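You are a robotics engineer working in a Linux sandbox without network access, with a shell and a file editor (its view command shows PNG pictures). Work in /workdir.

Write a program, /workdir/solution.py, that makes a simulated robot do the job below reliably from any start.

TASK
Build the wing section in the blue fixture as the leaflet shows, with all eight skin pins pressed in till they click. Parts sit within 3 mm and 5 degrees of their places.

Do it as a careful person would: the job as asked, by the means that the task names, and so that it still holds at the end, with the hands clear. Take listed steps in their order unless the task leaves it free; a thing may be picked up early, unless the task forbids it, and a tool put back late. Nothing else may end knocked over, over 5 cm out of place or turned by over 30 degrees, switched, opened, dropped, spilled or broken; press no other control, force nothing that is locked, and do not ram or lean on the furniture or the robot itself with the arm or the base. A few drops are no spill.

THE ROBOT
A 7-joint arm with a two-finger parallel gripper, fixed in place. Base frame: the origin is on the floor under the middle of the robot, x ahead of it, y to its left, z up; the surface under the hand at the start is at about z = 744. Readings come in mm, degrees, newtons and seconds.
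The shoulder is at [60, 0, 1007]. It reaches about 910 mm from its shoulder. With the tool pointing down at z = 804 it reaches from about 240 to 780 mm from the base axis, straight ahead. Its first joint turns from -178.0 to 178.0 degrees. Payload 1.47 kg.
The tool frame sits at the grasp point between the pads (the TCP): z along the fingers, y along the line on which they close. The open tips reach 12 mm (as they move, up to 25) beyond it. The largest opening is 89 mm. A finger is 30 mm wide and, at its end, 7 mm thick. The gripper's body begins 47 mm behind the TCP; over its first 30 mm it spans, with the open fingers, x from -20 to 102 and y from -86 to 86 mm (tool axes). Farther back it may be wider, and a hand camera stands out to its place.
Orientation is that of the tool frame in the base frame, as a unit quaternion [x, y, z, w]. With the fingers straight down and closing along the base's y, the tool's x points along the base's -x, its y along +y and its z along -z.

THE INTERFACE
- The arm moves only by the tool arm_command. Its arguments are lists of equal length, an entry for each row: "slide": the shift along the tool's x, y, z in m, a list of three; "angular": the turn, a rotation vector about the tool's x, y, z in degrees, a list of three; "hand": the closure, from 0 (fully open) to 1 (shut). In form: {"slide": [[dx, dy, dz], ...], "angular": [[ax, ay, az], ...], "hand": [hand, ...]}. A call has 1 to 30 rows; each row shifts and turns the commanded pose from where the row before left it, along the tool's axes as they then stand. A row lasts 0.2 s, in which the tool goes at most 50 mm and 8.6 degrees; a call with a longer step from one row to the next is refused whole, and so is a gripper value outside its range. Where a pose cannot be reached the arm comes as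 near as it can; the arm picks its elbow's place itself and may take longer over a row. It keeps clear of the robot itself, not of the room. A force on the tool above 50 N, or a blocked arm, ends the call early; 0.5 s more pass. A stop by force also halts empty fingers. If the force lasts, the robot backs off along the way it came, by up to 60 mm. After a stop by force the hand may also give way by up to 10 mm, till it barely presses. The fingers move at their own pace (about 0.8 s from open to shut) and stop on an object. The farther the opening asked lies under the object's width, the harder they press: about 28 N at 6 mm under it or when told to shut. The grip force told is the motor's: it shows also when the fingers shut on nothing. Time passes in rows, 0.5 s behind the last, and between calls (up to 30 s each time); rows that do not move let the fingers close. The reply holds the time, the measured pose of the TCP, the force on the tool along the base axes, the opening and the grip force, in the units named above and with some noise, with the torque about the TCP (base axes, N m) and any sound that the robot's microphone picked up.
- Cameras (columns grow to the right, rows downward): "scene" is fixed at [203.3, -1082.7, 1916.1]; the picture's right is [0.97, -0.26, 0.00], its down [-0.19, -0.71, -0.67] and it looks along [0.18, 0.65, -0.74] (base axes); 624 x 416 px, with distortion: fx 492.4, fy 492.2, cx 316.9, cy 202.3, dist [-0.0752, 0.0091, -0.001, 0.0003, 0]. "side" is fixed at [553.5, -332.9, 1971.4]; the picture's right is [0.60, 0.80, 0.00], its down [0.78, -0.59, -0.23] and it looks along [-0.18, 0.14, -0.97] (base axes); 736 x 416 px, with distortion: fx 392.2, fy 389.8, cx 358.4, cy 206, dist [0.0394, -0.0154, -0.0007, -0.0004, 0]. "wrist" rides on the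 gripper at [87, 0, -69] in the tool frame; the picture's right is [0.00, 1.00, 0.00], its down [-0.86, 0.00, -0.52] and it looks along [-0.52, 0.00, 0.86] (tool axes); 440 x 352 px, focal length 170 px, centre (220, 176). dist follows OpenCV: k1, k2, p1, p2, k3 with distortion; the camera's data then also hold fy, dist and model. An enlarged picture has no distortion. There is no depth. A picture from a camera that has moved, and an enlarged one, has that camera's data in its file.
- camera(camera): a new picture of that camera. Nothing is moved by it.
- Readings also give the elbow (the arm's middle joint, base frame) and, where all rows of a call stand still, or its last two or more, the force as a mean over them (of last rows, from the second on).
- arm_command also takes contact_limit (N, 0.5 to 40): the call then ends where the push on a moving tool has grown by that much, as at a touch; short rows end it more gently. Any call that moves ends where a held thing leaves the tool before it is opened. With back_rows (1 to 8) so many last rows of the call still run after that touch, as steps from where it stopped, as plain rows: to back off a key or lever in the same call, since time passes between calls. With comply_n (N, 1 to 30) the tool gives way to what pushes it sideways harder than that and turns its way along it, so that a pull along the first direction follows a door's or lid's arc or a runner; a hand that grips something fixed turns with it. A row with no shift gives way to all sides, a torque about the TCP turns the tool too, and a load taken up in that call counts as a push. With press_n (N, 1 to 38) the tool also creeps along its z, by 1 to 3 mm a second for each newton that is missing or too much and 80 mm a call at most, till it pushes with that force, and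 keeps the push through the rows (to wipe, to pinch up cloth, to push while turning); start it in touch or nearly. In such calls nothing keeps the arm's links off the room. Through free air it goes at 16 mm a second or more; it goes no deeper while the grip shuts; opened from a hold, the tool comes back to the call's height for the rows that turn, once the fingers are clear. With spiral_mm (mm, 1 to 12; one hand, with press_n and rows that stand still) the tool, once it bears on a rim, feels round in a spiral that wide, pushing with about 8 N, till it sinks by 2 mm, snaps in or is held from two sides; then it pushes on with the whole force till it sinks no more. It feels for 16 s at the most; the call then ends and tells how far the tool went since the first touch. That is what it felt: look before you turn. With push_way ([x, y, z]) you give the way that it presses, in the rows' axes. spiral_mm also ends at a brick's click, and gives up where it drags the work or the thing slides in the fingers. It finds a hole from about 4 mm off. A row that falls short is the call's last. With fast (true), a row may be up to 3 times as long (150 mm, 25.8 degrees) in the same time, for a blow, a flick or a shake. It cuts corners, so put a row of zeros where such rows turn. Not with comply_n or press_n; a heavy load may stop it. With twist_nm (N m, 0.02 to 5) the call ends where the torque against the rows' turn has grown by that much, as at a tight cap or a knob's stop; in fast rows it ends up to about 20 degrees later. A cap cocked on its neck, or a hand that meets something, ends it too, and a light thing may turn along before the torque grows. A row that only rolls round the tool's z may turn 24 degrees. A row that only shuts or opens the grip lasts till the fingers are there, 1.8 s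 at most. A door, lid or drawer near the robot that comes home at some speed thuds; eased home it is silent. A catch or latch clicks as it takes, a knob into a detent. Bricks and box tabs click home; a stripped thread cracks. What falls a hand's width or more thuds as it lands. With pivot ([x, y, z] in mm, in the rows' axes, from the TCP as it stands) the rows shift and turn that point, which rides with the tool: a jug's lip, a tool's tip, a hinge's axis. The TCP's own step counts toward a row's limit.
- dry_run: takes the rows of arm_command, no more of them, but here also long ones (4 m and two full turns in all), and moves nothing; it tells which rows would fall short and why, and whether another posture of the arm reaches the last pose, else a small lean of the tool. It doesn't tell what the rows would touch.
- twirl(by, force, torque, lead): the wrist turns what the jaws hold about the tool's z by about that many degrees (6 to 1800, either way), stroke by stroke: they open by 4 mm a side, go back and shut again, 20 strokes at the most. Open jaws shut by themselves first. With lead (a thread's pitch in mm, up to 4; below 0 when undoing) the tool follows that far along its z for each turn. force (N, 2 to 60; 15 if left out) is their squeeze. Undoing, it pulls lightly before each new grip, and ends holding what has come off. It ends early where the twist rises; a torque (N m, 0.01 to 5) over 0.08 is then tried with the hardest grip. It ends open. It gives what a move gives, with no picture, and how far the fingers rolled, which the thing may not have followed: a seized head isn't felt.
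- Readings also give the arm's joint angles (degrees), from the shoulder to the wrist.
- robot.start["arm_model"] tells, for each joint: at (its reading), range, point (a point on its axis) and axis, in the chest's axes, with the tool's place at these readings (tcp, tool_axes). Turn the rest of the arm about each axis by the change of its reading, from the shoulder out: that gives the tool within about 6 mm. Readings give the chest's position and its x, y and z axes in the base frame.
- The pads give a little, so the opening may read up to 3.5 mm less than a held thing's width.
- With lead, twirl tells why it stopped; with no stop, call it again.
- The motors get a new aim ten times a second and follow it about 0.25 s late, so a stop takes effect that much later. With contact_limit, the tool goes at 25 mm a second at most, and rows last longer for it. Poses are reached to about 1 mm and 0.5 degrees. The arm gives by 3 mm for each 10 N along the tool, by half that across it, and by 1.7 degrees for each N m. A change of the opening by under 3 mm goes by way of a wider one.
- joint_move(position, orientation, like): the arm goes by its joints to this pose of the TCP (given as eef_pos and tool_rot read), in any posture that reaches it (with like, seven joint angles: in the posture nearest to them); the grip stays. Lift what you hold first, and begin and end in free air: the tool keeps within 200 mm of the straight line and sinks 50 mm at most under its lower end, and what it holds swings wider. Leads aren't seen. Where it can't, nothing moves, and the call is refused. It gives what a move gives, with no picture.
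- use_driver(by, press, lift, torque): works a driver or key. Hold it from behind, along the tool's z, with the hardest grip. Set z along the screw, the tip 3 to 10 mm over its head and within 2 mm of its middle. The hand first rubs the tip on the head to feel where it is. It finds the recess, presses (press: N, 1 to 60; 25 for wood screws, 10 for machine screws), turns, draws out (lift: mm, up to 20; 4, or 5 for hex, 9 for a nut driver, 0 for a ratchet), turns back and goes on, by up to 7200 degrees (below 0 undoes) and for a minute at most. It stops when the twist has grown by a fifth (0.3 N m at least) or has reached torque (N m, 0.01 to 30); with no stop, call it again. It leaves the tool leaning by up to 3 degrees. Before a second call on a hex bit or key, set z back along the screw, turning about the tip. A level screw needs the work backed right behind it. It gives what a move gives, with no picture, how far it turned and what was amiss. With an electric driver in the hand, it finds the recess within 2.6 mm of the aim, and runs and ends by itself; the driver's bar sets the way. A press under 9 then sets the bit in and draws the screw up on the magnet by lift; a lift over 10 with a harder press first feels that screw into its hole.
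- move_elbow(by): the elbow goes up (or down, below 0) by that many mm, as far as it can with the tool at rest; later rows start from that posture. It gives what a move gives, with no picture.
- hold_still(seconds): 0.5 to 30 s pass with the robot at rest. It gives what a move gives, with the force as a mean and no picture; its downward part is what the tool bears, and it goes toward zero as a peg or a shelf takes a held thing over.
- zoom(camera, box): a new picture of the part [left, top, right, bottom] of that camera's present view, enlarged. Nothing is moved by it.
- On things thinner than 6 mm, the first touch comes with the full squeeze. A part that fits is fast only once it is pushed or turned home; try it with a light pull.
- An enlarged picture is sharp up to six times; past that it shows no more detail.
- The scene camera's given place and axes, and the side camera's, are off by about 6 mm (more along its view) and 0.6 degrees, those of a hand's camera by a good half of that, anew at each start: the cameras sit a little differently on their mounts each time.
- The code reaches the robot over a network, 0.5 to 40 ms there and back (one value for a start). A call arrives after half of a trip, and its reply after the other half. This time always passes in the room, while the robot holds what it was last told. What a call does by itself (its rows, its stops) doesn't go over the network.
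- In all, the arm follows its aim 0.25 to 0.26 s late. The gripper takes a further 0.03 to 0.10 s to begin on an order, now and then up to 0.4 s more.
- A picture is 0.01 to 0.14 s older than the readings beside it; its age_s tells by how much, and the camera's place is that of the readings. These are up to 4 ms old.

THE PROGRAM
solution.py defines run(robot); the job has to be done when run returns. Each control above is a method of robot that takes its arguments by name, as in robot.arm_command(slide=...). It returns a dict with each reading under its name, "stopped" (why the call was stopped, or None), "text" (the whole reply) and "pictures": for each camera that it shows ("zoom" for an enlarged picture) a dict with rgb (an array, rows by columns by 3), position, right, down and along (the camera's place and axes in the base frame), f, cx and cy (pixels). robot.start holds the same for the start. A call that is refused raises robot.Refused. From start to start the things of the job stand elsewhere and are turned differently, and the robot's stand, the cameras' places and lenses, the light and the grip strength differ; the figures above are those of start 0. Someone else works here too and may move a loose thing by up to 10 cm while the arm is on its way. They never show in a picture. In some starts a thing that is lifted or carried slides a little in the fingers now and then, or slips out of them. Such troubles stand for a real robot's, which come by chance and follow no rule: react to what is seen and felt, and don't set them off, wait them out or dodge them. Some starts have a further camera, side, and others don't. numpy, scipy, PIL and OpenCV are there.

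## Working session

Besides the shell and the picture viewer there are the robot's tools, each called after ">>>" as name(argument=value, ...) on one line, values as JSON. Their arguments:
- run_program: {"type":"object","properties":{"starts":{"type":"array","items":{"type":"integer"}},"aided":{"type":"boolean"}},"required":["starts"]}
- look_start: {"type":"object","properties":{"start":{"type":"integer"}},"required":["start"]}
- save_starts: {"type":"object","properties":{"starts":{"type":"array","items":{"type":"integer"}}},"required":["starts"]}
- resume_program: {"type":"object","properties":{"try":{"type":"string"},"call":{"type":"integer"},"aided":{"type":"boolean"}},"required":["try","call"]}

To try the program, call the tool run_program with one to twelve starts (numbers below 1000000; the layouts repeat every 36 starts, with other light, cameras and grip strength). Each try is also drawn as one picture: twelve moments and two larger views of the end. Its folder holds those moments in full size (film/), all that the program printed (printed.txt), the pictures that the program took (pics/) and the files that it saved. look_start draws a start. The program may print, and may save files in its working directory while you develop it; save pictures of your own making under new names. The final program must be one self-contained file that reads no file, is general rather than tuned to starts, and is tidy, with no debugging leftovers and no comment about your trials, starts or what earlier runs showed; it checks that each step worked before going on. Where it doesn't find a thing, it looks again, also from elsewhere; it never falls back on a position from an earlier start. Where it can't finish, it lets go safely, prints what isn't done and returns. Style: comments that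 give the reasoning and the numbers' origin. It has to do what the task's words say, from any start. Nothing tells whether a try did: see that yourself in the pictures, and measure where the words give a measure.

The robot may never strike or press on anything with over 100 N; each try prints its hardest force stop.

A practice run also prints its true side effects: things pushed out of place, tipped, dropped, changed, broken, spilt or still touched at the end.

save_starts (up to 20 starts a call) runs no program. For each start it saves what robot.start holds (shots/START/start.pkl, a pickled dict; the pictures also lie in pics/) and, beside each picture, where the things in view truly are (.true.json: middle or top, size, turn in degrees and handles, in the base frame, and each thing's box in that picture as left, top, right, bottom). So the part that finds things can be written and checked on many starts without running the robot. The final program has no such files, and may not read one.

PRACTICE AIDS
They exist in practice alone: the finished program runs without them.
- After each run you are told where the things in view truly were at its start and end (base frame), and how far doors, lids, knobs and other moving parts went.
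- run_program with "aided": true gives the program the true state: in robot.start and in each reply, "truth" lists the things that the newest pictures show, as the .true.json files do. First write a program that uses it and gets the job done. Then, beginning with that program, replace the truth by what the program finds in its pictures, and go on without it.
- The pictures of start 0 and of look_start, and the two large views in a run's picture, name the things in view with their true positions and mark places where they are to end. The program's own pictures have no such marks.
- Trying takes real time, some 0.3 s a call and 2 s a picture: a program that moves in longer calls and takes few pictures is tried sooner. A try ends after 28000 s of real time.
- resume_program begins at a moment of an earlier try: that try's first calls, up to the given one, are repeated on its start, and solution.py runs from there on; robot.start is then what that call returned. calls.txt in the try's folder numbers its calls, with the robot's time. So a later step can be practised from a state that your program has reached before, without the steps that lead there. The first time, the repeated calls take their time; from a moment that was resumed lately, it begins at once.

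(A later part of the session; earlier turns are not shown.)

```bash
cd /workdir; ls; wc -l src/*; cat dev/build.sh; cat src/00_head* src/10_geometry* src/20_models*
```

```text
dev
old
pics
runs
shots
solution.py
src
start0
   16 src/00_head.py
  134 src/10_geometry.py
  206 src/20_models.py
  345 src/30_vision.py
  120 src/40_arm.py
  273 src/50_scene.py
  515 src/60_job.py
 1609 total
#!/bin/bash
cd /workdir
if [ "$1" = final ]; then for f in src/*.py; do cat $f; echo; echo; done | grep -v '#DEV' | python3 -c "
import sys,re; s=sys.stdin.read(); sys.stdout.write(re.sub(r'\n{4,}','\n\n\n',s).rstrip()+'\n')" > solution.py
else for f in src/*.py dev/devtools.py $1; do cat $f; echo; echo; done > solution.py; fi
python3 -c "import time;t=time.time();import solution;print('ok',round(time.time()-t,1))"; wc -l solution.py
"""Builds the leaflet's wing section in the blue fixture: five ribs, two spars, two stringers, the skin, eight pins.

Everything is located by fitting edge models of the kit to pictures of the hand camera. The camera is calibrated
on the fixture first, so that its errors cancel between the place where a part is taken and its seat. Each part
is measured where it lies and again in the fingers, is lowered by touch, and is inspected before the next one.
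A part that was moved or has slipped is searched for and taken as it lies.
"""
from copy import copy
from functools import lru_cache
from itertools import islice

import cv2
import numpy as np
from numpy.linalg import inv, norm
from scipy import ndimage
from scipy.spatial.transform import Rotation
# ---------------------------------------------------------------- poses and shapes
# Lengths are in mm and angles in degrees. A pose is a 4 x 4 matrix.


def pose(p=(0, 0, 0), R=None):
    T = np.eye(4)
    T[:3, 3] = p
    if R is not None:
        T[:3, :3] = R
    return T


def shift(x=0.0, y=0.0, z=0.0):
    return pose((x, y, z))


def turn(axis, angle):
    T, c, s = np.eye(4), np.cos(np.radians(angle)), np.sin(np.radians(angle))
    i, j = {"x": (1, 2), "y": (2, 0), "z": (0, 1)}[axis]
    T[i, i], T[i, j], T[j, i], T[j, j] = c, -s, s, c
    return T


def nudge(d):
    """The pose for a shift d[:3] and a rotation vector d[3:]; also for many at once."""
    T = np.zeros(d.shape[:-1] + (4, 4))
    T[..., :3, :3] = Rotation.from_rotvec(d[..., 3:].reshape(-1, 3), degrees=True).as_matrix().reshape(d.shape[:-1] + (3, 3))
    T[..., :3, 3], T[..., 3, 3] = d[..., :3], 1
    return T


def offset(A, B):
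    """Shift and rotation vector that lead from pose A to pose B, in A's axes."""
    D = inv(A) @ B
    return np.r_[D[:3, 3], Rotation.from_matrix(D[:3, :3]).as_rotvec(degrees=True)]


def apply(T, points):
    return np.asarray(points, float) @ T[:3, :3].T + T[:3, 3]


def heading(v):
    return np.degrees(np.arctan2(v[..., 1], v[..., 0]))


def slant(v):
    """The angle between a unit vector and the vertical."""
    return np.degrees(np.arccos(np.clip(v[..., 2], -1, 1)))


def level(T):
    """The level frame at a pose's origin, with the same heading."""
    return pose(T[:3, 3]) @ turn("z", heading(T[:, 0]))


def unit(v):
    return v / np.maximum(norm(v, axis=-1, keepdims=True), 1e-9)


def frame_along(p, z):
    """Some frame at p with this z axis."""
    x = unit(np.cross(np.eye(3)[np.argmin(abs(z))], z))
    return pose(p, np.c_[x, np.cross(z, x), z])


def circle(u, v, r, n=20):
    a = np.arange(n) * 2 * np.pi / n
    return np.c_[u + r * np.cos(a), v + r * np.sin(a)]


def prism(outline, axis, lo, hi):
    """Faces (corners, normal) and edges (two ends, two normals) of an outline drawn out along an axis."""
    flat = np.array(outline, float)
    ends = [np.insert(flat, axis, h, axis=1) for h in (lo, hi)]
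    e = np.eye(3)[axis]
    sides = unit(np.cross(np.roll(ends[0], -1, 0) - ends[0], e))
    sides *= np.sign(np.sum(sides * (ends[0] - ends[0].mean(0)) * norm(np.roll(flat, -1, 0) - flat, axis=1)[:, None]))
    faces, edges = [(ends[0], -e), (ends[1], e)], []
    for i, n in enumerate(sides):
        j = (i + 1) % len(flat)
        faces.append((np.array([ends[0][i], ends[0][j], ends[1][j], ends[1][i]]), n))
        edges += [(ends[0][i], ends[0][j], n, -e), (ends[1][i], ends[1][j], n, e),
                  (ends[0][i], ends[1][i], n, sides[i - 1])]
    return faces, edges


def box(x0, x1, y0, y1, z0, z1):
    return prism([(x0, y0), (x1, y0), (x1, y1), (x0, y1)], 2, z0, z1)


def mark(outline, axis, level, side=1):
    """A line drawn on a face, such as a hole's rim: edges without faces."""
    ring = np.insert(np.array(outline, float), axis, level, axis=1)
    n = side * np.eye(3)[axis]
    return [], [(a, b, n, n) for a, b in zip(ring, np.roll(ring, -1, 0))]


def placed(pieces, T):
    """The same (colour, prism) pairs, moved to the pose T."""
    R = T[:3, :3]
    return [(colour, ([(apply(T, corners), R @ n) for corners, n in faces],
                      [(apply(T, a), apply(T, b), R @ n1, R @ n2) for a, b, n1, n2 in edges]))
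            for colour, (faces, edges) in pieces]


PAINTS = (None, "blue", "green", "gold", "orange", "red", "white", "grey", "black")


class Shape:
    """A body as the camera sees it: its faces, and points along its edges."""

    def __init__(self, pieces, step=4.0):
        """pieces: (colour, prism) pairs; a piece without a colour only hides what lies behind it."""
        faces = [(corners, n, PAINTS.index(colour)) for colour, (faces, _) in pieces for corners, n in faces]
        self.corners = np.vstack([corners for corners, _, _ in faces])
        self.starts = np.cumsum([0] + [len(corners) for corners, _, _ in faces])
        self.normals, self.paints = np.array([n for _, n, _ in faces]), np.array([colour for _, _, colour in faces])
        rows, colours = [], []
        for colour, (_, edges) in pieces:
            for a, b, n1, n2 in edges if colour else []:
                count = max(1, round(norm(b - a) / step))
                for s in (np.arange(count) + 0.5) / count:
                    rows.append((a + s * (b - a), unit(b - a), n1, n2))
                    colours.append(colour)
        self.points, self.tangents, self.n1, self.n2 = np.array(rows).reshape(-1, 4, 3).transpose(1, 0, 2)
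        self.colours = np.array(colours)
        bend = np.sum(self.n1 * self.n2, 1)
        self.distinct = (bend < 0.87) | (bend > 0.9999)  # a bend of over 30 degrees, or a drawn line

    def placed(self, T):
        moved = copy(self)
        moved.corners, moved.points = apply(T, self.corners), apply(T, self.points)
        moved.normals, moved.tangents, moved.n1, moved.n2 = (v @ T[:3, :3].T for v in (self.normals, self.tangents, self.n1, self.n2))
        return moved
# ---------------------------------------------------------------- the kit
# All sizes were measured in close-up pictures. The fixture's frame lies on top of its plate, midway
# between the dowels: x runs from the ribs' noses (the brass bar's side) to their tails, y along the span.

STATIONS = (-96, -48, 0, 48, 96)  # the combs' slots
HOLES = (-72, -24, 24, 72)  # the pin holes along a spar
PLATE = [("blue", box(-109.6, 131.6, -149.5, 149.5, -12, 0))]
PLATE += [("blue", prism([(s * 123.2, 0), (s * 148, 0), (s * 148, 50), (s * 125.9, 50), (s * 123.2, 47.3)], 0, -31.9, 31.9))
          for s in (-1, 1)]
TEETH = [("grey", prism([(a, 0), (b, 0), (b, 8), (b - 1.3, 11.8), (a + 1.3, 11.8), (a, 8)], 0, x - 7.9, x + 7.9))
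         for x in (-60, 60) for a, b in zip((-115,) + tuple(y + 3.7 for y in STATIONS), tuple(y - 3.7 for y in STATIONS) + (115,))]
FIXTURE = Shape(PLATE + TEETH + [(None, box(-39, -29, -116, 116, 0, 7))], step=5)


def notch(x, half, floor):
    """A notch in a rib's top edge, with its lead-in chamfers, from tail to nose."""
    return [(x + half + 1.45, 50), (x + half, 48), (x + half, floor), (x - half, floor), (x - half, 48), (x - half - 1.45, 50)]


RIB_OUTLINE = ([(-102.8, 16), (-99.8, 6.7), (-94.6, 1.9), (-88, 0), (-39.6, 0), (-39.6, 8.7), (-28.4, 8.7), (-28.4, 0),
                (127.8, 0), (127.8, 5), (117, 17), (103, 29.5), (85.6, 42.2)]
               + notch(60, 7.5, 32) + notch(20, 6.4, 38) + notch(-20, 6.4, 38) + notch(-60, 7.5, 32)
               + [(-81.7, 45.8), (-94, 36.9), (-100.8, 25.8)])
RIB_HOLES = ((-84, 20.7, 8.4), (0, 21, 10.3), (39, 21, 10.3), (90, 17, 8.4))
RIB_BODY = [("green", prism(RIB_OUTLINE, 1, -2.95, 2.95))]
RIB_BODY += [("green", mark(circle(*hole, n=12), 1, 2.95 * s, s)) for hole in RIB_HOLES for s in (-1, 1)]

SPAR_OUTLINE = [(-122, 36), (-122, 0)] + [(x + dx, z) for x in STATIONS for dx, z in ((-3.5, 0), (-3.5, 18), (3.5, 18), (3.5, 0))]
SPAR_OUTLINE += [(122, 0), (122, 36)]
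SPAR_BODY = [("grey", prism(SPAR_OUTLINE, 1, -7.05, 7.05))] + [("grey", mark(circle(x, 0, 2.5, 8), 2, 36)) for x in HOLES]

STRINGER_BODY = [("gold", box(-122, 122, -6, 6, -6, 6))]

SKIN_OUTLINE = [(s * x, s * y) for s in (-1, 1) for x, y in ((122, -69), (122, -18), (148, -12), (148, 12), (122, 18), (122, 69))]
SKIN_BODY = [("white", prism(SKIN_OUTLINE, 2, 0, 3)), ("red", prism(circle(0, 0, 10.9), 2, 3, 27))]
SKIN_BODY += [("white", mark(circle(x, y, 2.6, 8), 2, 3)) for x in HOLES for y in (-60, 60)]
SKIN_BODY += [("white", mark(circle(x, 0, 3.5, 10), 2, 3)) for x in (-136, 136)]

# A pin's origin is its shoulder, which ends up on the skin.
PIN_BODY = [("orange", prism(circle(0, 0, 5.95), 2, 0, 26)), (None, prism(circle(0, 0, 3, 8), 2, 26, 33.5)),
            ("grey", prism(circle(0, 0, 4.15, 12), 2, 33.5, 36.5)), ("grey", prism(circle(0, 0, 2.3, 12), 2, -10, 0)),
            (None, prism(circle(0, 0, 1, 4), 2, -14, -10))]

# The rib rack and the pin bar have their origins on the bench; SLOTS and SOCKETS are what stands in them.
SLOTS = [shift(0, y, 8) for y in (-68, -34, 0, 34, 68)]
RACK_BODY = [("white", box(-79.6, 99.8, -83.9, 83.9, 0, 8))]
RACK_BODY += [("white", box(x - 7.9, x + 7.9, max(y - 13.5, -84), min(y + 13.5, 84), 8, 21.5))
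              for x in (-60, 80) for y in (-85, -51, -17, 17, 51, 85)]
SOCKETS = [shift(36 * (i - 3.5), 0, 20.3) for i in range(8)]
BAR_BODY = [("white", box(-146, 146, -14, 14, 0, 20.3))]
RACK, BAR = Shape(RACK_BODY), Shape(BAR_BODY)
BENCH = Shape([(None, box(-1500, 1500, -1500, 1500, -10, 0))])
DOWELS = Shape([(None, prism(circle(0, y, 3, 8), 2, 50, 64)) for y in (-136, 136)])
# The leaflet's board, 420 x 300, leans back by 30 degrees from its front edge (the origin).
STAND = Shape([("white", prism([(0, 0), (0, 5), (148, 266), (175, 266), (175, 0)], 1, -210, 210))], step=10)


def tip_depth(gap):
    """How far the finger tips reach beyond the TCP: they swing on 55 mm links, from 25 to 12 when wide open."""
    return np.sqrt(55 ** 2 - (gap / 2 - 8.85) ** 2) - 30


@lru_cache(maxsize=None)
def hand_shape(gap):
    """The gripper in the tool's frame: finger plates, the narrower links behind them, the body and the wrist."""
    g, tip, wide = gap / 2, tip_depth(gap), 53 + 0.37 * gap
    pieces = [box(-30, 30, -wide, wide, -90, -47), box(-38, 38, -wide, wide, -160, -90), box(-50, 50, -50, 50, -300, -160)]
    link = [(g, tip - 7), (g + 13.5, tip - 7), (g + 14, tip - 35), (g + 18, tip - 48), (wide, -47), (g, -47)]
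    for s in (-1, 1):
        pieces += [box(-15.5, 15.5, s * g, s * (g + 7.5), tip - 40, tip), prism([(s * y, z) for y, z in link], 0, -10, 10)]
    return Shape([("black", piece) for piece in pieces], step=3)


CAMERA_HOUSING = Shape([("black", box(70, 102, -25, 25, -100, -58))], step=6)


def hand_points(T, gap):
    """Points all over the hand at the pose T, to test its room with."""
    return apply(T, np.vstack([hand_shape(round(gap)).points, CAMERA_HOUSING.points]))


def fingers_down(width=0):
    """The tool's pose with the tips at the origin, when the fingers are that far apart."""
    return turn("x", 180) @ shift(z=-tip_depth(width))


class Grip:
    """A way to hold a part: the tool's pose T in the part's frame, and the width between the pads."""

    def __init__(self, T, width, cost, sink=0, drag=False):
        self.T, self.width, self.cost = T, width, cost
        self.start, self.span = T, width  # the pose that the open hand comes to, and what lies between its fingers
        self.sink = sink  # it goes this much deeper if nothing stops it
        self.drag = drag  # too weak or too far off balance to lift the part


def top_grips(x, floor, yaw, width, cost, tilts=(0, 10, -10, 20, -20, 30, -30), drag=False):
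    """Grips from above: the pads are at x along the part and reach down to the height `floor`.

    The camera is on the part's +x side before the turn by yaw. Tilted grips reach farther.
    """
    return [Grip(shift(x, 0, floor + 15.5 * abs(np.sin(np.radians(tilt)))) @ turn("z", yaw) @ turn("y", tilt) @ fingers_down(width),
                 width, cost, drag=drag) for tilt in tilts]


def rolled_grips(x, top, width, cost, tilts=(0, 15, -15)):
    """Grips that come down at an angle to a part's sides and turn it about its bottom edge as they shut.

    They stand up a part that leans, or that lies flat with room under its top edge; the pads slide readily,
    as their friction cone is only about 20 degrees wide. The open tips must pass the top edge by `overlap`.
    """
    grips = []
    for roll, overlap in ((12, 22), (12, 14), (22, 14), (30, 12), (30, 7), (40, 12), (40, 7)):
        span = width * np.cos(np.radians(roll)) + 2 * top * np.sin(np.radians(roll))
        floor = top * np.cos(np.radians(roll)) - overlap - (25 - tip_depth(span + 7))
        for yaw, side in ((0, 1), (0, -1), (180, 1), (180, -1)):
            for grip in top_grips(x, floor, yaw, width, cost + roll / 6 + 12 / overlap + (yaw > 0) * np.sign(x) / 2, tilts):
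                grip.start, grip.span = turn("x", side * roll) @ grip.T, span
                grips.append(grip)
    return grips


def corner_grip(T, tilt, width, cost):
    """A grip for a part that has fallen over with T's x axis down; the pads' corners reach down to T's origin.

    The fingers lean by `tilt` from the part's own vertical, so they can both take it and stand it up.
    """
    return Grip(T @ turn("y", -tilt) @ shift(-15.5) @ turn("z", 180) @ fingers_down(width), width, cost, sink=2)


def side_grips(x, half, width, cost):
    """Grips across the height of a part that lies on its side, the tips 1 mm short of the bench."""
    return [Grip(shift(x, 0, width / 2) @ turn("x", 90 * s) @ shift(z=1 - half) @ turn("z", yaw) @ fingers_down(width), width, cost)
            for s in (1, -1) for yaw in (0, 180)]


class Kind:
    """What the program knows about one sort of part."""

    def __init__(self, name, body, colour, grips, handles, seats, turns, lead, top, early=0.0, rolls=(0,), axis=0, step=3.0):
        self.name, self.shape, self.colour = name, Shape(body, step), colour
        self.grips = grips  # to put it in with
        self.handles = handles  # only to move it about on the bench
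        self.seats = seats  # in the fixture's frame
        self.turns = [turn("z", a) for a in turns]  # turns about the vertical that leave it the same
        self.rolls, self.axis = rolls, axis  # the same about its long axis (0: x, 2: z)
        self.lead = lead  # from first meeting its guides to its seat
        self.top = top  # where it can be pressed on
        self.early = early  # it stands by itself this far above its seat and can be pushed home from there
        self.middle = self.shape.points[self.shape.colours == colour].mean(0)
        self.ridge = np.array([(x, 0, top) for x in (range(-100, 101, 2) if axis == 0 else [0])])


def rib_kind():
    """Held 25 mm behind its middle, a rib shows its tail to the camera. Lying flat, it can be held by the middle tooth."""
    grips = [grip for x, floor, cost in ((25, 24, 0), (5, 24, 1), (45, 24, 1), (-15, 24, 1.5), (-40, 24, 2), (25, 39, 3),
                                         (-15, 39, 4), (70, 14, 4), (-78, 14, 5), (100, 8, 7))
             for yaw in (0, 180) for grip in top_grips(x, floor, yaw, 6, cost + yaw / 180)]
    grips += [grip for x, top, cost in ((25, 50, 0), (0, 50, 0.5), (-25, 50, 1), (-85, 42, 4), (100, 36, 6))
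              for grip in rolled_grips(x, top, 6, cost)]
    grips += [corner_grip(shift(x, s * depth, 39.5 + (5 + depth) * np.tan(np.radians(tilt))) @ turn("z", 90 * s), tilt, width, cost)
              for s in (1, -1) for depth, tilt, cost in ((2, 30, 7), (2, 40, 8), (0, 50, 10)) for x, width in ((0, 27.2),)]
    # The middle slot comes first: there a leaning hand would meet a dowel, so it is no seat to be left with.
    return Kind("rib", RIB_BODY, "green", grips, side_grips(0, 3, 50, 0) + side_grips(39, 3, 50, 2),
                [shift(0, y, 0) for y in sorted(STATIONS, key=abs)], (0,), lead=12, top=50)


def spar_kind():
    """At 24 mm from the middle the fingers go down between two ribs and the camera sees the spar's end.

    From about 70 mm off the middle its weight begins to turn it between the pads.
    """
    grips = [grip for x in range(-78, 79, 6) for floor in (10, 19) for s in (1, -1)
             for grip in top_grips(x, floor, 90 - 90 * s, 14, (x / 40) ** 2 + (s * x < 20) + (floor - 10) / 10)]
    grips += [grip for x in (-72, -48, -24, 0, 24, 48, 72) for grip in rolled_grips(x, 36, 14, (x / 40) ** 2, (0, 15, -15, 30, -30))]
    handles = [grip for x in (0, 24, -24, 48, -48) for grip in side_grips(x, 7, 36, (x / 24) ** 2)]
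    handles += [grip for x in (-112, -96, -48, 0, 48, 96, 112) for floor in (10, 29) for yaw in (0, 180)
                for grip in top_grips(x, floor, yaw, 14, abs(x) / 50 + floor / 15, (0, 25, -25), drag=True)]
    return Kind("spar", SPAR_BODY, "grey", grips, handles, [shift(x, 0, 14) @ turn("z", 90) for x in (60, -60)], (0, 180),
                lead=36, top=36, early=20)


def stringer_kind():
    grips = [grip for x in (-78, -66, -48, -24, 0, 24, 48, 66, 78) for s in (1, -1)
             for grip in top_grips(x, -3.5, 90 - 90 * s, 12, (x / 50) ** 2 + 2 * (s * x < 20))]
    handles = [grip for x in (-124, -112, -96, -48, 0, 48, 96, 112, 124) for floor in (-3.5, 3) for yaw in (0, 180)
               for grip in top_grips(x, floor, yaw, 12, abs(x) / 50 + 3 * (floor > 0), (0, 25, -25), drag=True)]
    return Kind("stringer", STRINGER_BODY, "gold", grips, handles, [shift(x, 0, 44) @ turn("z", 90) for x in (20, -20)], (0, 180),
                lead=12, top=6, rolls=(0, 90, 180, 270))


def skin_kind():
    grips = [grip for yaw in range(0, 360, 30) for grip in top_grips(0, 7, yaw, 22, 0.5 * (yaw % 180 > 0))]
    return Kind("skin", SKIN_BODY, "white", grips, [], [shift(0, 0, 50) @ turn("z", 90)], (0, 180), lead=14, top=3, step=4)


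def pin_kind():
    grips = [grip for yaw in range(0, 360, 45) for grip in top_grips(0, 5, yaw, 12, 0)]
    grips += [corner_grip(shift(5, 0, z), tilt, 12, 2) for tilt, z in ((30, 17), (40, 20))]
    lying = [shift(5, 0, z) @ turn("y", -90) @ turn("z", yaw) for z, yaw in ((13, 0), (13, 180), (11, 90), (11, -90))]
    handles = [Grip(T @ fingers_down(width), width, cost) for T, width, cost in zip(lying, (12, 12, 50, 50), (0, 0, 4, 4))]
    return Kind("pin", PIN_BODY, "orange", grips, handles, [shift(x, y, 53) for y in HOLES[::-1] for x in (60, -60)], range(0, 360, 45),
                lead=14, top=36.5, early=4, rolls=range(0, 360, 2), axis=2, step=1.5)


STEPS = RIB, SPAR, STRINGER, SKIN, PIN = rib_kind(), spar_kind(), stringer_kind(), skin_kind(), pin_kind()  # the leaflet's order
```

```bash
cd /workdir; cat src/30_vision* src/40_arm*
```

```text
# ---------------------------------------------------------------- pictures

WOOD = np.array([0.20, -0.26])  # the bench top's ln(R/G) and ln(B/G) under neutral light


def ramp(x, lo, hi):
    return np.clip((x - lo) / (hi - lo), 0, 1)


def sample(image, uv):
    """The image at picture coordinates (pixel middles lie at whole numbers plus a half)."""
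    at = (uv - 0.5).astype(np.float32)
    return cv2.remap(image, at[..., 0], at[..., 1], cv2.INTER_LINEAR, borderMode=cv2.BORDER_REPLICATE)


class Camera:
    """A camera at the pose T (x right, y down, z along the view)."""

    def __init__(self, T, f, centre, w, h, dist=None):
        self.T, self.f, self.centre, self.w, self.h, self.dist = T, f, np.array(centre), w, h, dist
        self.xs, self.ys = (np.arange(w) + 0.5 - centre[0]) / f, (np.arange(h)[:, None] + 0.5 - centre[1]) / f

    def pixels(self, Q):
        """Picture coordinates of points in the camera's frame."""
        xy = Q[..., :2] / np.maximum(Q[..., 2:], 1e-3)
        if self.dist is not None:
            r2 = np.minimum(np.sum(xy ** 2, -1, keepdims=True), 1.5)
            xy = xy * (1 + self.dist[0] * r2 + self.dist[1] * r2 ** 2)
        return self.centre + self.f * xy

    def project(self, points):
        return self.pixels(apply(inv(self.T), points))

    def inside(self, uv, rim=0):
        return np.all((uv > rim) & (uv < np.array([self.w, self.h]) - rim), axis=-1)

    def on_level(self, uv, z):
        """Where the sight lines through these pixels meet the height z."""
        xy = (np.asarray(uv, float) - self.centre) / self.f
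        rays = np.concatenate([xy, np.ones_like(xy[..., :1])], -1) @ self.T[:3, :3].T
        return self.T[:3, 3] + rays * (z - self.T[2, 3]) / rays[..., 2:]

    def render(self, bodies):
        """For each pixel, 1 / depth of the nearest face of these (shape, pose), and that face's paint (or -1)."""
        near = np.zeros((self.h, self.w), np.float32)
        paint = np.full((self.h, self.w), -1, np.int8)
        size = (self.w, self.h)
        for shape, T in bodies:
            C, first = inv(self.T) @ T, shape.starts[:-1]
            corners, normals = apply(C, shape.corners), shape.normals @ C[:3, :3].T
            pixels, offsets = self.pixels(corners) - 0.5, np.sum(corners[first] * normals, 1)
            lo = np.clip(np.floor(np.minimum.reduceat(pixels, first)), 0, size).astype(int)
            hi = np.clip(np.ceil(np.maximum.reduceat(pixels, first)) + 1, 0, size).astype(int)
            nearest, farthest = np.minimum.reduceat(corners[:, 2], first), np.maximum.reduceat(corners[:, 2], first)
            for i in np.flatnonzero((offsets < -1e-3) & (farthest > 10) & np.all(hi > lo, 1)):
                (u0, v0), (u1, v1), uv = lo[i], hi[i], pixels[first[i]:shape.starts[i + 1]]
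                if nearest[i] < 10:  # cut off what lies behind the lens
                    Q, cut = corners[first[i]:shape.starts[i + 1]], []
                    for p, q in zip(Q, np.roll(Q, -1, 0)):
                        cut += [p] if p[2] >= 10 else []
                        cut += [p + (q - p) * (10 - p[2]) / (q[2] - p[2])] if (p[2] >= 10) != (q[2] >= 10) else []
                    uv = self.pixels(np.array(cut)) - 0.5
                cover = np.zeros((v1 - v0, u1 - u0), np.uint8)
                cv2.fillPoly(cover, [((uv - lo[i]) * 16).astype(np.int32)], 1, shift=4)
                n = normals[i] / offsets[i]
                value = np.minimum(n[0] * self.xs[u0:u1] + (n[1] * self.ys[v0:v1] + n[2]), 1 / max(nearest[i], 10)) * cover
                wins = value > near[v0:v1, u0:u1]
                near[v0:v1, u0:u1][wins] = value[wins]
                paint[v0:v1, u0:u1][wins] = shape.paints[i]
        return near, paint


class View(Camera):
    """One picture with its camera."""

    def __init__(self, picture, cast=None):
        self.rgb = picture["rgb"].astype(np.float32)
        self.smooth = cv2.GaussianBlur(self.rgb, (0, 0), 0.6)
        axes = np.array([picture["right"], picture["down"], picture["along"]], float).T
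        super().__init__(pose(picture["position"], Rotation.from_matrix(axes).as_matrix()), picture["f"],
                         (picture["cx"], picture["cy"]), self.rgb.shape[1], self.rgb.shape[0], picture.get("dist"))
        # Ratios of the channels do not change with shade or exposure; the 4 calms the grain in the dark.
        logs = np.log(self.smooth + 4)
        self.chroma = logs[..., [0, 2]] - logs[..., [1]]
        self.cast = self.wood_cast() if cast is None else cast
        self.hand = []  # (shape, pose) of the fingers and what they hold: they hide the scene
        self.maps = {}
        self.last_hidden = None, None

    def wood_cast(self):
        """The camera's colour cast, from the bench top that fills much of every picture."""
        wood = (norm(self.chroma - WOOD, axis=2) < 0.15) & (self.smooth[..., 1] > 90)
        return np.median(self.chroma[wood], 0) - WOOD if wood.sum() > 2000 else np.zeros(2)

    def colour(self, name):
        """For each pixel, from 0 to 1, how much it looks like that material."""
        if name not in self.maps:
            a, b = np.moveaxis(self.chroma - self.cast, 2, 0)
            light = self.smooth.max(2)
            rules = {
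                "blue": lambda: ramp(b - a, 0.15, 0.35) * ramp(b, 0.08, 0.2),
                "green": lambda: ramp(-a, -0.02, 0.06) * ramp(-b, 0.1, 0.25),
                "gold": lambda: ramp(-b - 0.8 * a, 0.2, 0.36) * ramp(a, -0.04, 0.04),
                "orange": lambda: ramp(a + 0.4 * b, 0.15, 0.26) * ramp(-b, 0.1, 0.22),
                "red": lambda: ramp(a, 0.35, 0.6) * ramp(b, -0.28, -0.16),
                "white": lambda: ramp(np.hypot(a, b), 0.22, 0.12) * ramp(light, 40, 70),
                "grey": lambda: ramp(b - a, -0.36, -0.24) * ramp(b - a, 0.35, 0.2) * ramp(a, -0.14, -0.08),
                "wood": lambda: ramp(np.hypot(a - WOOD[0], b - WOOD[1]), 0.2, 0.1),
            }
            self.maps[name] = (rules[name]() * ramp(light, 20, 35)).astype(np.float32)
        return self.maps[name]

    def hidden(self, others):
        """1 / depth of these bodies and the hand, grown by a pixel."""
        bodies = list(others) + self.hand
        key = self.T.tobytes(), [T.tobytes() for _, T in bodies]
        if key != self.last_hidden[0]:
            self.last_hidden = key, cv2.dilate(self.render(bodies)[0], np.ones((3, 3)))
        return self.last_hidden[1]

    def cover(self, shape, T, others):
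        """Of the pixels where the shape should show: how many have its colour, and how many there are."""
        near, paint = self.render([(shape, T)])
        shows = cv2.erode((near > self.hidden(others)).astype(np.uint8), np.ones((2, 2))) > 0
        counts = np.zeros(2)
        for number in set(shape.paints) - {0}:
            own = shows & (paint == number)
            counts += (self.colour(PAINTS[number])[own] > 0.3).sum(), own.sum()
        return counts

    def evidence(self, colour, others):
        """Like colour(), but a neutral 0.5 where one of these bodies would look the same."""
        alike = [0] + [PAINTS.index(name) for name in (("white", "grey") if colour in ("white", "grey") else (colour,))]
        explained = cv2.dilate(np.isin(self.render(others)[1], alike).astype(np.uint8), np.ones((5, 5))) > 0
        return np.where(explained, np.minimum(self.colour(colour), 0.5), self.colour(colour)).astype(np.float32)

    def edges(self, shape, T, hidden, reach):
        """Match the shape's visible edges to the picture, searching `reach` pixels to each side.

        Gives the points' numbers, their normals in the picture, the places found and a weight.
        A wide search trusts only outlines where the part's colour ends; a narrow one takes the
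        steepest step of any kind, which lies on the edge without the bias of a colour threshold.
        """
        C = inv(self.T) @ T
        Q = apply(C, shape.points)
        front1, front2 = (np.sum(Q * (n @ C[:3, :3].T), 1) < 0 for n in (shape.n1, shape.n2))
        outline = front1 != front2
        fine = reach <= 2.5
        uv = self.pixels(Q)
        wanted = outline | (front1 & front2 & shape.distinct & fine)
        near = np.maximum(cv2.erode(self.render([(shape, T)])[0], np.ones((3, 3))), hidden)
        k = np.flatnonzero(wanted & (Q[:, 2] > 15) & self.inside(uv, 3))
        k = k[near[uv[k, 1].astype(int), uv[k, 0].astype(int)] * (Q[k, 2] - 3) < 1]
        along = self.pixels(Q[k] + shape.tangents[k] @ C[:3, :3].T) - uv[k]
        keep = norm(along, axis=1) > 0.25 * self.f / Q[k, 2]  # an edge seen end-on has no direction
        k, along = k[keep], unit(along[keep])
        if not len(k):
            return k, along, along, np.zeros(0)
        normal = along[:, ::-1] * (1, -1)
        outward = self.pixels(Q[k] + (shape.n1[k] + shape.n2[k]) @ C[:3, :3].T) - uv[k]
        normal *= np.where(np.sum(normal * outward, 1) < 0, -1, 1)[:, None]
        s = np.arange(-reach - 2, reach + 2.01, 0.5)
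        lines = uv[k, None] + s[:, None] * normal[:, None]
        if fine:
            profile = sample(self.smooth, lines)
            step = norm(profile[:, 5:-3] - profile[:, 3:-5], axis=2) / 25
        else:
            profile = np.zeros(lines.shape[:2], np.float32)
            for name in set(shape.colours[k]):
                own = shape.colours[k] == name
                profile[own] = sample(self.colour(name), lines[own])
            step = np.maximum(profile[:, :-8] + profile[:, 2:-6] - profile[:, 6:-2] - profile[:, 8:], 0)
        s = s[4:-4]
        best = np.argmax((step * (1 - 0.5 * (s / reach) ** 2))[:, 1:-1], 1) + 1
        lo, top, hi = (step[np.arange(len(k)), best + i] for i in (-1, 0, 1))
        found = s[best] + 0.5 * np.clip((lo - hi) / np.minimum(2 * (lo - 2 * top + hi), -1e-6), -1, 1)
        weight = ramp(top, 0.25, 1.2) * (abs(best - len(s) // 2) < len(s) // 2 - 1)
        return k, normal, uv[k] + found[:, None] * normal, weight


def fit(shape, T, views, free, others=(), search=(10, 5, 2.5, 2.5), eye=None):
    """Move a shape's pose T till its edges lie on those in the views.

    free: how far it may plausibly be off, as a shift and a turn about its own axes (0: known).
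    With eye (the same for the camera on its mount) the views' poses are corrected as well.
    Gives the pose, how well the pictures bear it out (0 to 1, by edges and colour), and the camera's correction.
    """
    prior = 1 / np.maximum(np.r_[free, np.zeros(6) if eye is None else eye], 1e-4) ** 2
    hidden = [v.hidden(others) for v in views]
    moved, E, share = np.zeros(12), np.eye(4), 0.0
    for reach in search:
        matches = [v.edges(shape, T, h, reach) for v, h in zip(views, hidden)]
        weight = np.concatenate([m[3] for m in matches])
        if weight.sum() < 4:
            return T, 0.0, E
        for scale in (reach, reach / 2, reach / 4, reach / 6):
            rows, errors = [], []
            for v, (k, normal, found, _) in zip(views, matches):
                C = inv(v.T) @ T
                Q = apply(C, shape.points[k])
                g = v.f / Q[:, 2:] * np.c_[normal, -np.sum(normal * Q[:, :2], 1) / Q[:, 2]]
                h = g @ C[:3, :3]
                rows.append(np.c_[h, np.radians(np.cross(shape.points[k], h)), -g, -np.radians(np.cross(Q, g))])
                errors.append(np.sum(normal * (found - v.pixels(Q)), 1))
            J, e = np.vstack(rows), np.concatenate(errors)
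            w = weight / (1 + (e / scale) ** 2) ** 2 / max(scale, 0.8) ** 2  # outliers lose their say
            d = np.linalg.solve(J.T @ (w[:, None] * J) + np.diag(prior), J.T @ (w * e) - prior * moved)
            moved += d
            T, E = T @ nudge(d[:6]), E @ nudge(d[6:])
            for v in views if eye is not None else []:
                v.T = v.T @ nudge(d[6:])
        share = np.mean((abs(e) < 0.8) & (weight > 0.2))
    coloured, showing = sum(v.cover(shape, T, others) for v in views)
    return T, (share + coloured / max(showing, 30)) / 2, E


def scan(shape, colour, guesses, spread, views, others, keep=1):
    """A random search round some guesses, for where a fit would start too far off. Gives the best poses.

    It looks for outlines with the part's colour on the inside and another outside, in ever smaller steps.
    spread: how far a guess may be off, as a shift and a turn about its own axes.
    """
    k = np.flatnonzero(shape.colours == colour)
    k = np.random.default_rng(0).permutation(k)[:160]
    points, n1, n2 = shape.points[k], shape.n1[k], shape.n2[k]
    maps = [(v, v.evidence(colour, others), v.hidden(others)) for v in views]

    def contrast(poses, width):
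        total = 0
        for view, evidence, hidden in maps:
            C = inv(view.T) @ poses
            R = C[:, :3, :3].transpose(0, 2, 1)
            Q, N1, N2 = points @ R + C[:, None, :3, 3], n1 @ R, n2 @ R
            inner, outer = view.pixels(Q - 1.5 * (N1 + N2)), view.pixels(Q + width * (N1 + N2))
            shows = view.inside(inner) & (Q[..., 2] > 15) & (sample(hidden, inner) * (Q[..., 2] - 2) < 1)
            outline = (np.sum(Q * N1, -1) < 0) != (np.sum(Q * N2, -1) < 0)
            a, b = sample(evidence, inner), sample(evidence, outer)
            total = total + np.sum(shows * outline * (a - 0.5 + 0.5 * a * (1 - 2 * b)), 1)
        return total

    rng, best = np.random.default_rng(0), np.array(guesses)
    for scale in (1, 0.7, 0.5, 0.35, 0.25, 0.17, 0.12, 0.08, 0.05, 0.03):
        d = rng.uniform(-1, 1, (len(best), max(40, 400 // len(best)), 6)) * spread * scale
        d *= rng.random(d.shape) < 0.6  # steps in only some of the freedoms succeed more often
        d[:, 0] = 0
        poses = best[:, None] @ nudge(d)
        scores = contrast(poses.reshape(-1, 4, 4), 1.5 + 3 * scale).reshape(len(best), -1)
        order = np.argsort(-scores.max(1))[:max(keep, int(0.8 * len(best)))]
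        best = poses[order, scores[order].argmax(1)]
    return best[:keep]


def unexplained(views, colour, others, grid, heights):
    """The blobs of points in space that have this colour from all sides and belong to none of the other bodies."""
    v, u = np.mgrid[:grid.h, :grid.w] + 0.5
    points = np.array([grid.on_level(np.stack([u, v], -1), z) for z in heights], np.float32).reshape(-1, grid.w, 3)
    yes, no = np.zeros((2,) + points.shape[:2], np.int8)
    for view in views:
        Q = apply(inv(view.T), points)
        uv = view.pixels(Q)
        shows = view.inside(uv) & (Q[..., 2] > 15) & (sample(view.hidden(others), uv) * Q[..., 2] < 1)
        evidence = sample(cv2.dilate(view.evidence(colour, others), np.ones((2, 2))), uv)
        yes += shows & (evidence > 0.6)
        no += shows & (evidence < 0.3)
    solid = (yes >= 2) & (yes >= 4 * no)
    shape = len(heights), grid.h, grid.w
    labels = ndimage.label(ndimage.maximum_filter(solid.reshape(shape), 3))[0].reshape(solid.shape)[solid]
    weight = np.bincount(labels, (yes[solid] - no[solid] - 1.0) ** 2)
    return [points[solid][labels == i].astype(float) for i in np.argsort(-weight)[:3] if weight[i] > 12]


def level_map(views, colour, grid, z, known=()):
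    """How much each cell of a level plane looks like that colour, as a mean over the views that see it.

    A thing at that height shows at the same cells in all views, others are smeared out. Closer views count more.
    """
    v, u = np.mgrid[:grid.h, :grid.w] + 0.5
    points = grid.on_level(np.stack([u, v], -1), z)
    total, seen = np.zeros((2, grid.h, grid.w), np.float32)
    for view in views:
        Q = apply(inv(view.T), points)
        uv = view.pixels(Q)
        near = view.hidden(known)
        in_view = view.inside(uv) & (Q[..., 2] > 0) & (sample(near, uv) * Q[..., 2] < 1)
        weight = in_view * view.f ** 2 / np.sum(Q ** 2, -1)
        total += weight * sample(view.colour(colour) * (near == 0), uv)
        seen += weight
    return total / np.maximum(seen, 1e-6)


def best_places(field, grid, z, outline, count):
    """The poses at which this outline, turned about the vertical, best covers the field and little around it."""
    cell = grid.T[2, 3] / grid.f
    r = int(norm(outline, axis=1).max() / cell) + 7
    x, y, w, h = cv2.boundingRect((field > 0.1).astype(np.uint8))
    field = field[y:y + h + 1, x:x + w + 1]
    best, best_yaw = np.full(field.shape, -1, np.float32), np.zeros(field.shape)
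    for yaw in np.arange(0, 180, min(15, 180 / r)):
        inner = np.zeros((2 * r + 1, 2 * r + 1), np.uint8)
        xy = outline @ turn("z", yaw)[:2, :2].T @ grid.T[:2, :2] / cell + r
        cv2.fillPoly(inner, [np.round(xy * 16).astype(np.int32)], 1, shift=4)
        around = cv2.dilate(inner, cv2.getStructuringElement(cv2.MORPH_ELLIPSE, (9, 9))) - inner
        kernel = (inner / inner.sum() - around / around.sum()).astype(np.float32)
        score = cv2.filter2D(field, -1, kernel, borderType=cv2.BORDER_CONSTANT)
        best_yaw[score > best] = yaw
        best = np.maximum(best, score)
    places = []
    while len(places) < count and best.max() > 0.04:
        v, u = np.unravel_index(np.argmax(best), best.shape)
        T = pose(grid.on_level([x + u + 0.5, y + v + 0.5], z)) @ turn("z", best_yaw[v, u])
        places.append(T)
        uv = grid.project(apply(T, np.c_[outline, np.zeros(len(outline))])) - (x, y)
        cv2.fillPoly(best, [uv.astype(np.int32)], -1)
        cv2.polylines(best, [uv.astype(np.int32)], True, -1, 5)
    return places


def from_above(T, x0, x1, y0, y1, cell):
    """A camera so far overhead that its pixels are a square grid on this part of the level frame T."""
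    far = 1e6
    w, h = int((x1 - x0) / cell), int((y1 - y0) / cell)
    return Camera(T @ shift((x0 + x1) / 2, (y0 + y1) / 2, far) @ turn("x", 180), far / cell, (w / 2, h / 2), w, h)


def rectangle(x, y):
    return np.array([(-x, -y), (x, -y), (x, y), (-x, y)], float)


class Relief:
    """The heights of some bodies along the z axis of a frame: all that a hand can meet that comes down that way."""

    def __init__(self, bodies, frame, reach):
        self.grid = from_above(np.eye(4), -reach, reach, -reach, reach, 1)
        self.to_frame, far = inv(frame), self.grid.T[2, 3]
        near = self.grid.render([(shape, self.to_frame @ T) for shape, T in bodies])[0].astype(float)
        self.grown = {0: (far - 1 / np.maximum(near, 0.5 / far)).astype(np.float32)}

    def room(self, points, margin):
        """How far these points could still sink with `margin` to spare sideways (below 0: they are too low)."""
        if margin not in self.grown:
            disc = cv2.getStructuringElement(cv2.MORPH_ELLIPSE, (2 * margin + 1,) * 2)
            self.grown[margin] = cv2.dilate(self.grown[0], disc)
        points = apply(self.to_frame, points)
        uv = np.clip(self.grid.centre + points[:, :2] * (1, -1), 0, self.grid.w - 1).astype(int)
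        return np.min(points[:, 2] - self.grown[margin][uv[:, 1], uv[:, 0]])
# ---------------------------------------------------------------- the arm

FULL_GAP = 88.7  # what the open fingers read


class Setback(Exception):
    """A step went wrong in a way that a fresh look and another try may put right."""


class Arm:
    """The robot's controls in terms of poses.

    The commanded pose (aim) is tracked apart from the measured one: the joints stop up to 0.7 mm to
    either side of it, and feeding that back would only add the errors up.
    """

    def __init__(self, robot):
        self.robot = robot
        start, model = robot.start, robot.start["arm_model"]
        chest = pose(start["chest position"], np.array(start["chest axes"], float).T)
        self.zero, self.limits = np.array(model["at"]), np.array(model["range"])
        self.pivots, self.axes = apply(chest, model["point"]), unit(np.array(model["axis"]) @ chest[:3, :3].T)
        self.home = chest @ pose(model["tcp"], Rotation.from_matrix(np.array(model["tool_axes"]).T).as_matrix())
        self.stretch = norm(self.pivots[3] - self.pivots[1]) + norm(self.pivots[5] - self.pivots[3])  # shoulder to wrist
        wrist = apply(inv(self.home), self.pivots[5])
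        self.wrist_back, self.wrist_aside = -wrist[2], norm(wrist[:2])
        self.snapped = False  # set when the microphone picks up a pin's snap
        self.note(start)
        self.aim, self.closure = self.T, float(np.clip(1 - self.gap / FULL_GAP, 0, 1))

    def note(self, reply):
        self.T = pose(reply["eef_pos"], Rotation.from_quat(reply["tool_rot"]).as_matrix())
        self.force, self.gap = np.array(reply["contact_force"]), reply["finger_gap"]
        self.joints, self.stopped, self.text = np.array(reply["joint angles"]), reply["stopped"], reply["text"]
        self.snapped |= any(line.startswith("heard") and ("snap" in line or "click" in line) for line in self.text.split("\n"))
        devnote(self, reply)  #DEV

    def forward(self, joints):
        """The tool's pose at these joint angles, with each joint's axis and a point on it."""
        turns = Rotation.from_rotvec(self.axes * (joints - self.zero)[:, None], degrees=True).as_matrix()
        T, axes, pivots = np.eye(4), [], []
        for R, axis, pivot in zip(turns, self.axes, self.pivots):
            axes.append(T[:3, :3] @ axis)
            pivots.append(apply(T, pivot))
            T = T @ pose(pivot - R @ pivot, R)
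        return T @ self.home, np.array(axes), np.array(pivots)

    def outward(self, p):
        """The level direction from the first joint to this point."""
        return unit((p - self.pivots[0]) * (1, 1, 0))

    def posture(self, T):
        """Joint angles for a pose with the elbow straight up (third joint at 0), or None if out of reach."""
        azimuth = heading(self.outward(T[:3, 3]))
        q = np.array([azimuth, 0, 0, 80, 0, 80, azimuth - heading(T[:3, 1]) - 90])
        free = [0, 1, 3, 4, 5, 6]
        for _ in range(30):
            at, axes, pivots = self.forward(q)
            error = np.r_[T[:3, 3] - at[:3, 3], 200 * Rotation.from_matrix(T[:3, :3] @ at[:3, :3].T).as_rotvec()]
            if abs(error).max() < 0.5:
                q[6] = (q[6] + 180) % 360 - 180
                return q if self.limits[6, 0] + 6 < q[6] < self.limits[6, 1] - 6 else None
            J = np.c_[np.cross(axes, at[:3, 3] - pivots), 200 * axes].T[:, free]
            step = np.degrees(np.linalg.solve(J.T @ J + 100 * np.eye(6), J.T @ error))
            q[free] += step * min(1, 20 / abs(step).max())
            q[:6] = np.clip(q[:6], self.limits[:6, 0] + 3, self.limits[:6, 1] - 3)
        return None

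    def stretches_to(self, T):
        """Within the arm's length with 12 mm to spare (the model is good to 6), and not folded up against the robot."""
        wrist = apply(T, (0, 0, -self.wrist_back)) - self.pivots[1]
        distance = np.hypot(wrist @ T[:3, 2], norm(wrist @ T[:3, :2]) - self.wrist_aside)
        return wrist @ self.outward(T[:3, 3]) > 170 and distance < self.stretch - 12

    def reaches(self, T):
        return self.stretches_to(T) and self.posture(T) is not None

    def swing(self, T, q):
        """Go by the joints; this also brings the elbow back up and makes the aim exact again."""
        try:
            self.note(self.robot.joint_move(position=T[:3, 3].tolist(), orientation=Rotation.from_matrix(T[:3, :3]).as_quat().tolist(),
                                            like=q.tolist()))
        except self.robot.Refused as why:
            devlog('REFUSED', why)  #DEV
            self.move(T, contact_limit=15)  # the straight way, by touch
            return
        self.aim = self.T if self.stopped else T

    def move(self, T, step=25.0, **options):
        """Go in a straight line, `step` mm or 5 degrees a row. Tells whether it got there."""
        start, d = self.aim, offset(self.aim, T)
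        n = max(1, int(np.ceil(max(norm(d[:3]) / step, norm(d[3:]) / 5))))
        slide = [(nudge(d * i / n)[:3, :3].T @ d[:3] / n / 1000).tolist() for i in range(n)]
        for i in range(0, n, 30):
            rows = slide[i:i + 30]
            self.note(self.robot.arm_command(slide=rows, angular=[(d[3:] / n).tolist()] * len(rows),
                                             hand=[self.closure] * len(rows), **options))
            if self.stopped:
                break
        if not self.stopped:
            self.aim = T
        elif "row's line" in self.text:  # a touch that was asked for leaves the aim on the line
            line = T[:3, 3] - start[:3, 3]
            self.aim = start @ nudge(d * np.clip((self.T[:3, 3] - start[:3, 3]) @ line / max(line @ line, 1e-9), 0, 1))
        else:
            self.aim = self.T
        return not self.stopped

    def rise(self, dz, **options):
        return self.move(shift(z=dz) @ self.aim, **options)

    def fingers(self, gap, rows=1):
        """Set the opening, in so many steps; 0 grips with full force."""
        before, self.closure = self.closure, float(np.clip(1 - gap / FULL_GAP, 0, 1))
        if before != self.closure:
            steps = np.linspace(before, self.closure, max(rows, 1) + 1)[1:].tolist()
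            self.note(self.robot.arm_command(slide=[[0, 0, 0]] * len(steps), angular=[[0, 0, 0]] * len(steps), hand=steps))

    def wait(self, seconds):
        self.note(self.robot.hold_still(seconds=seconds))
```

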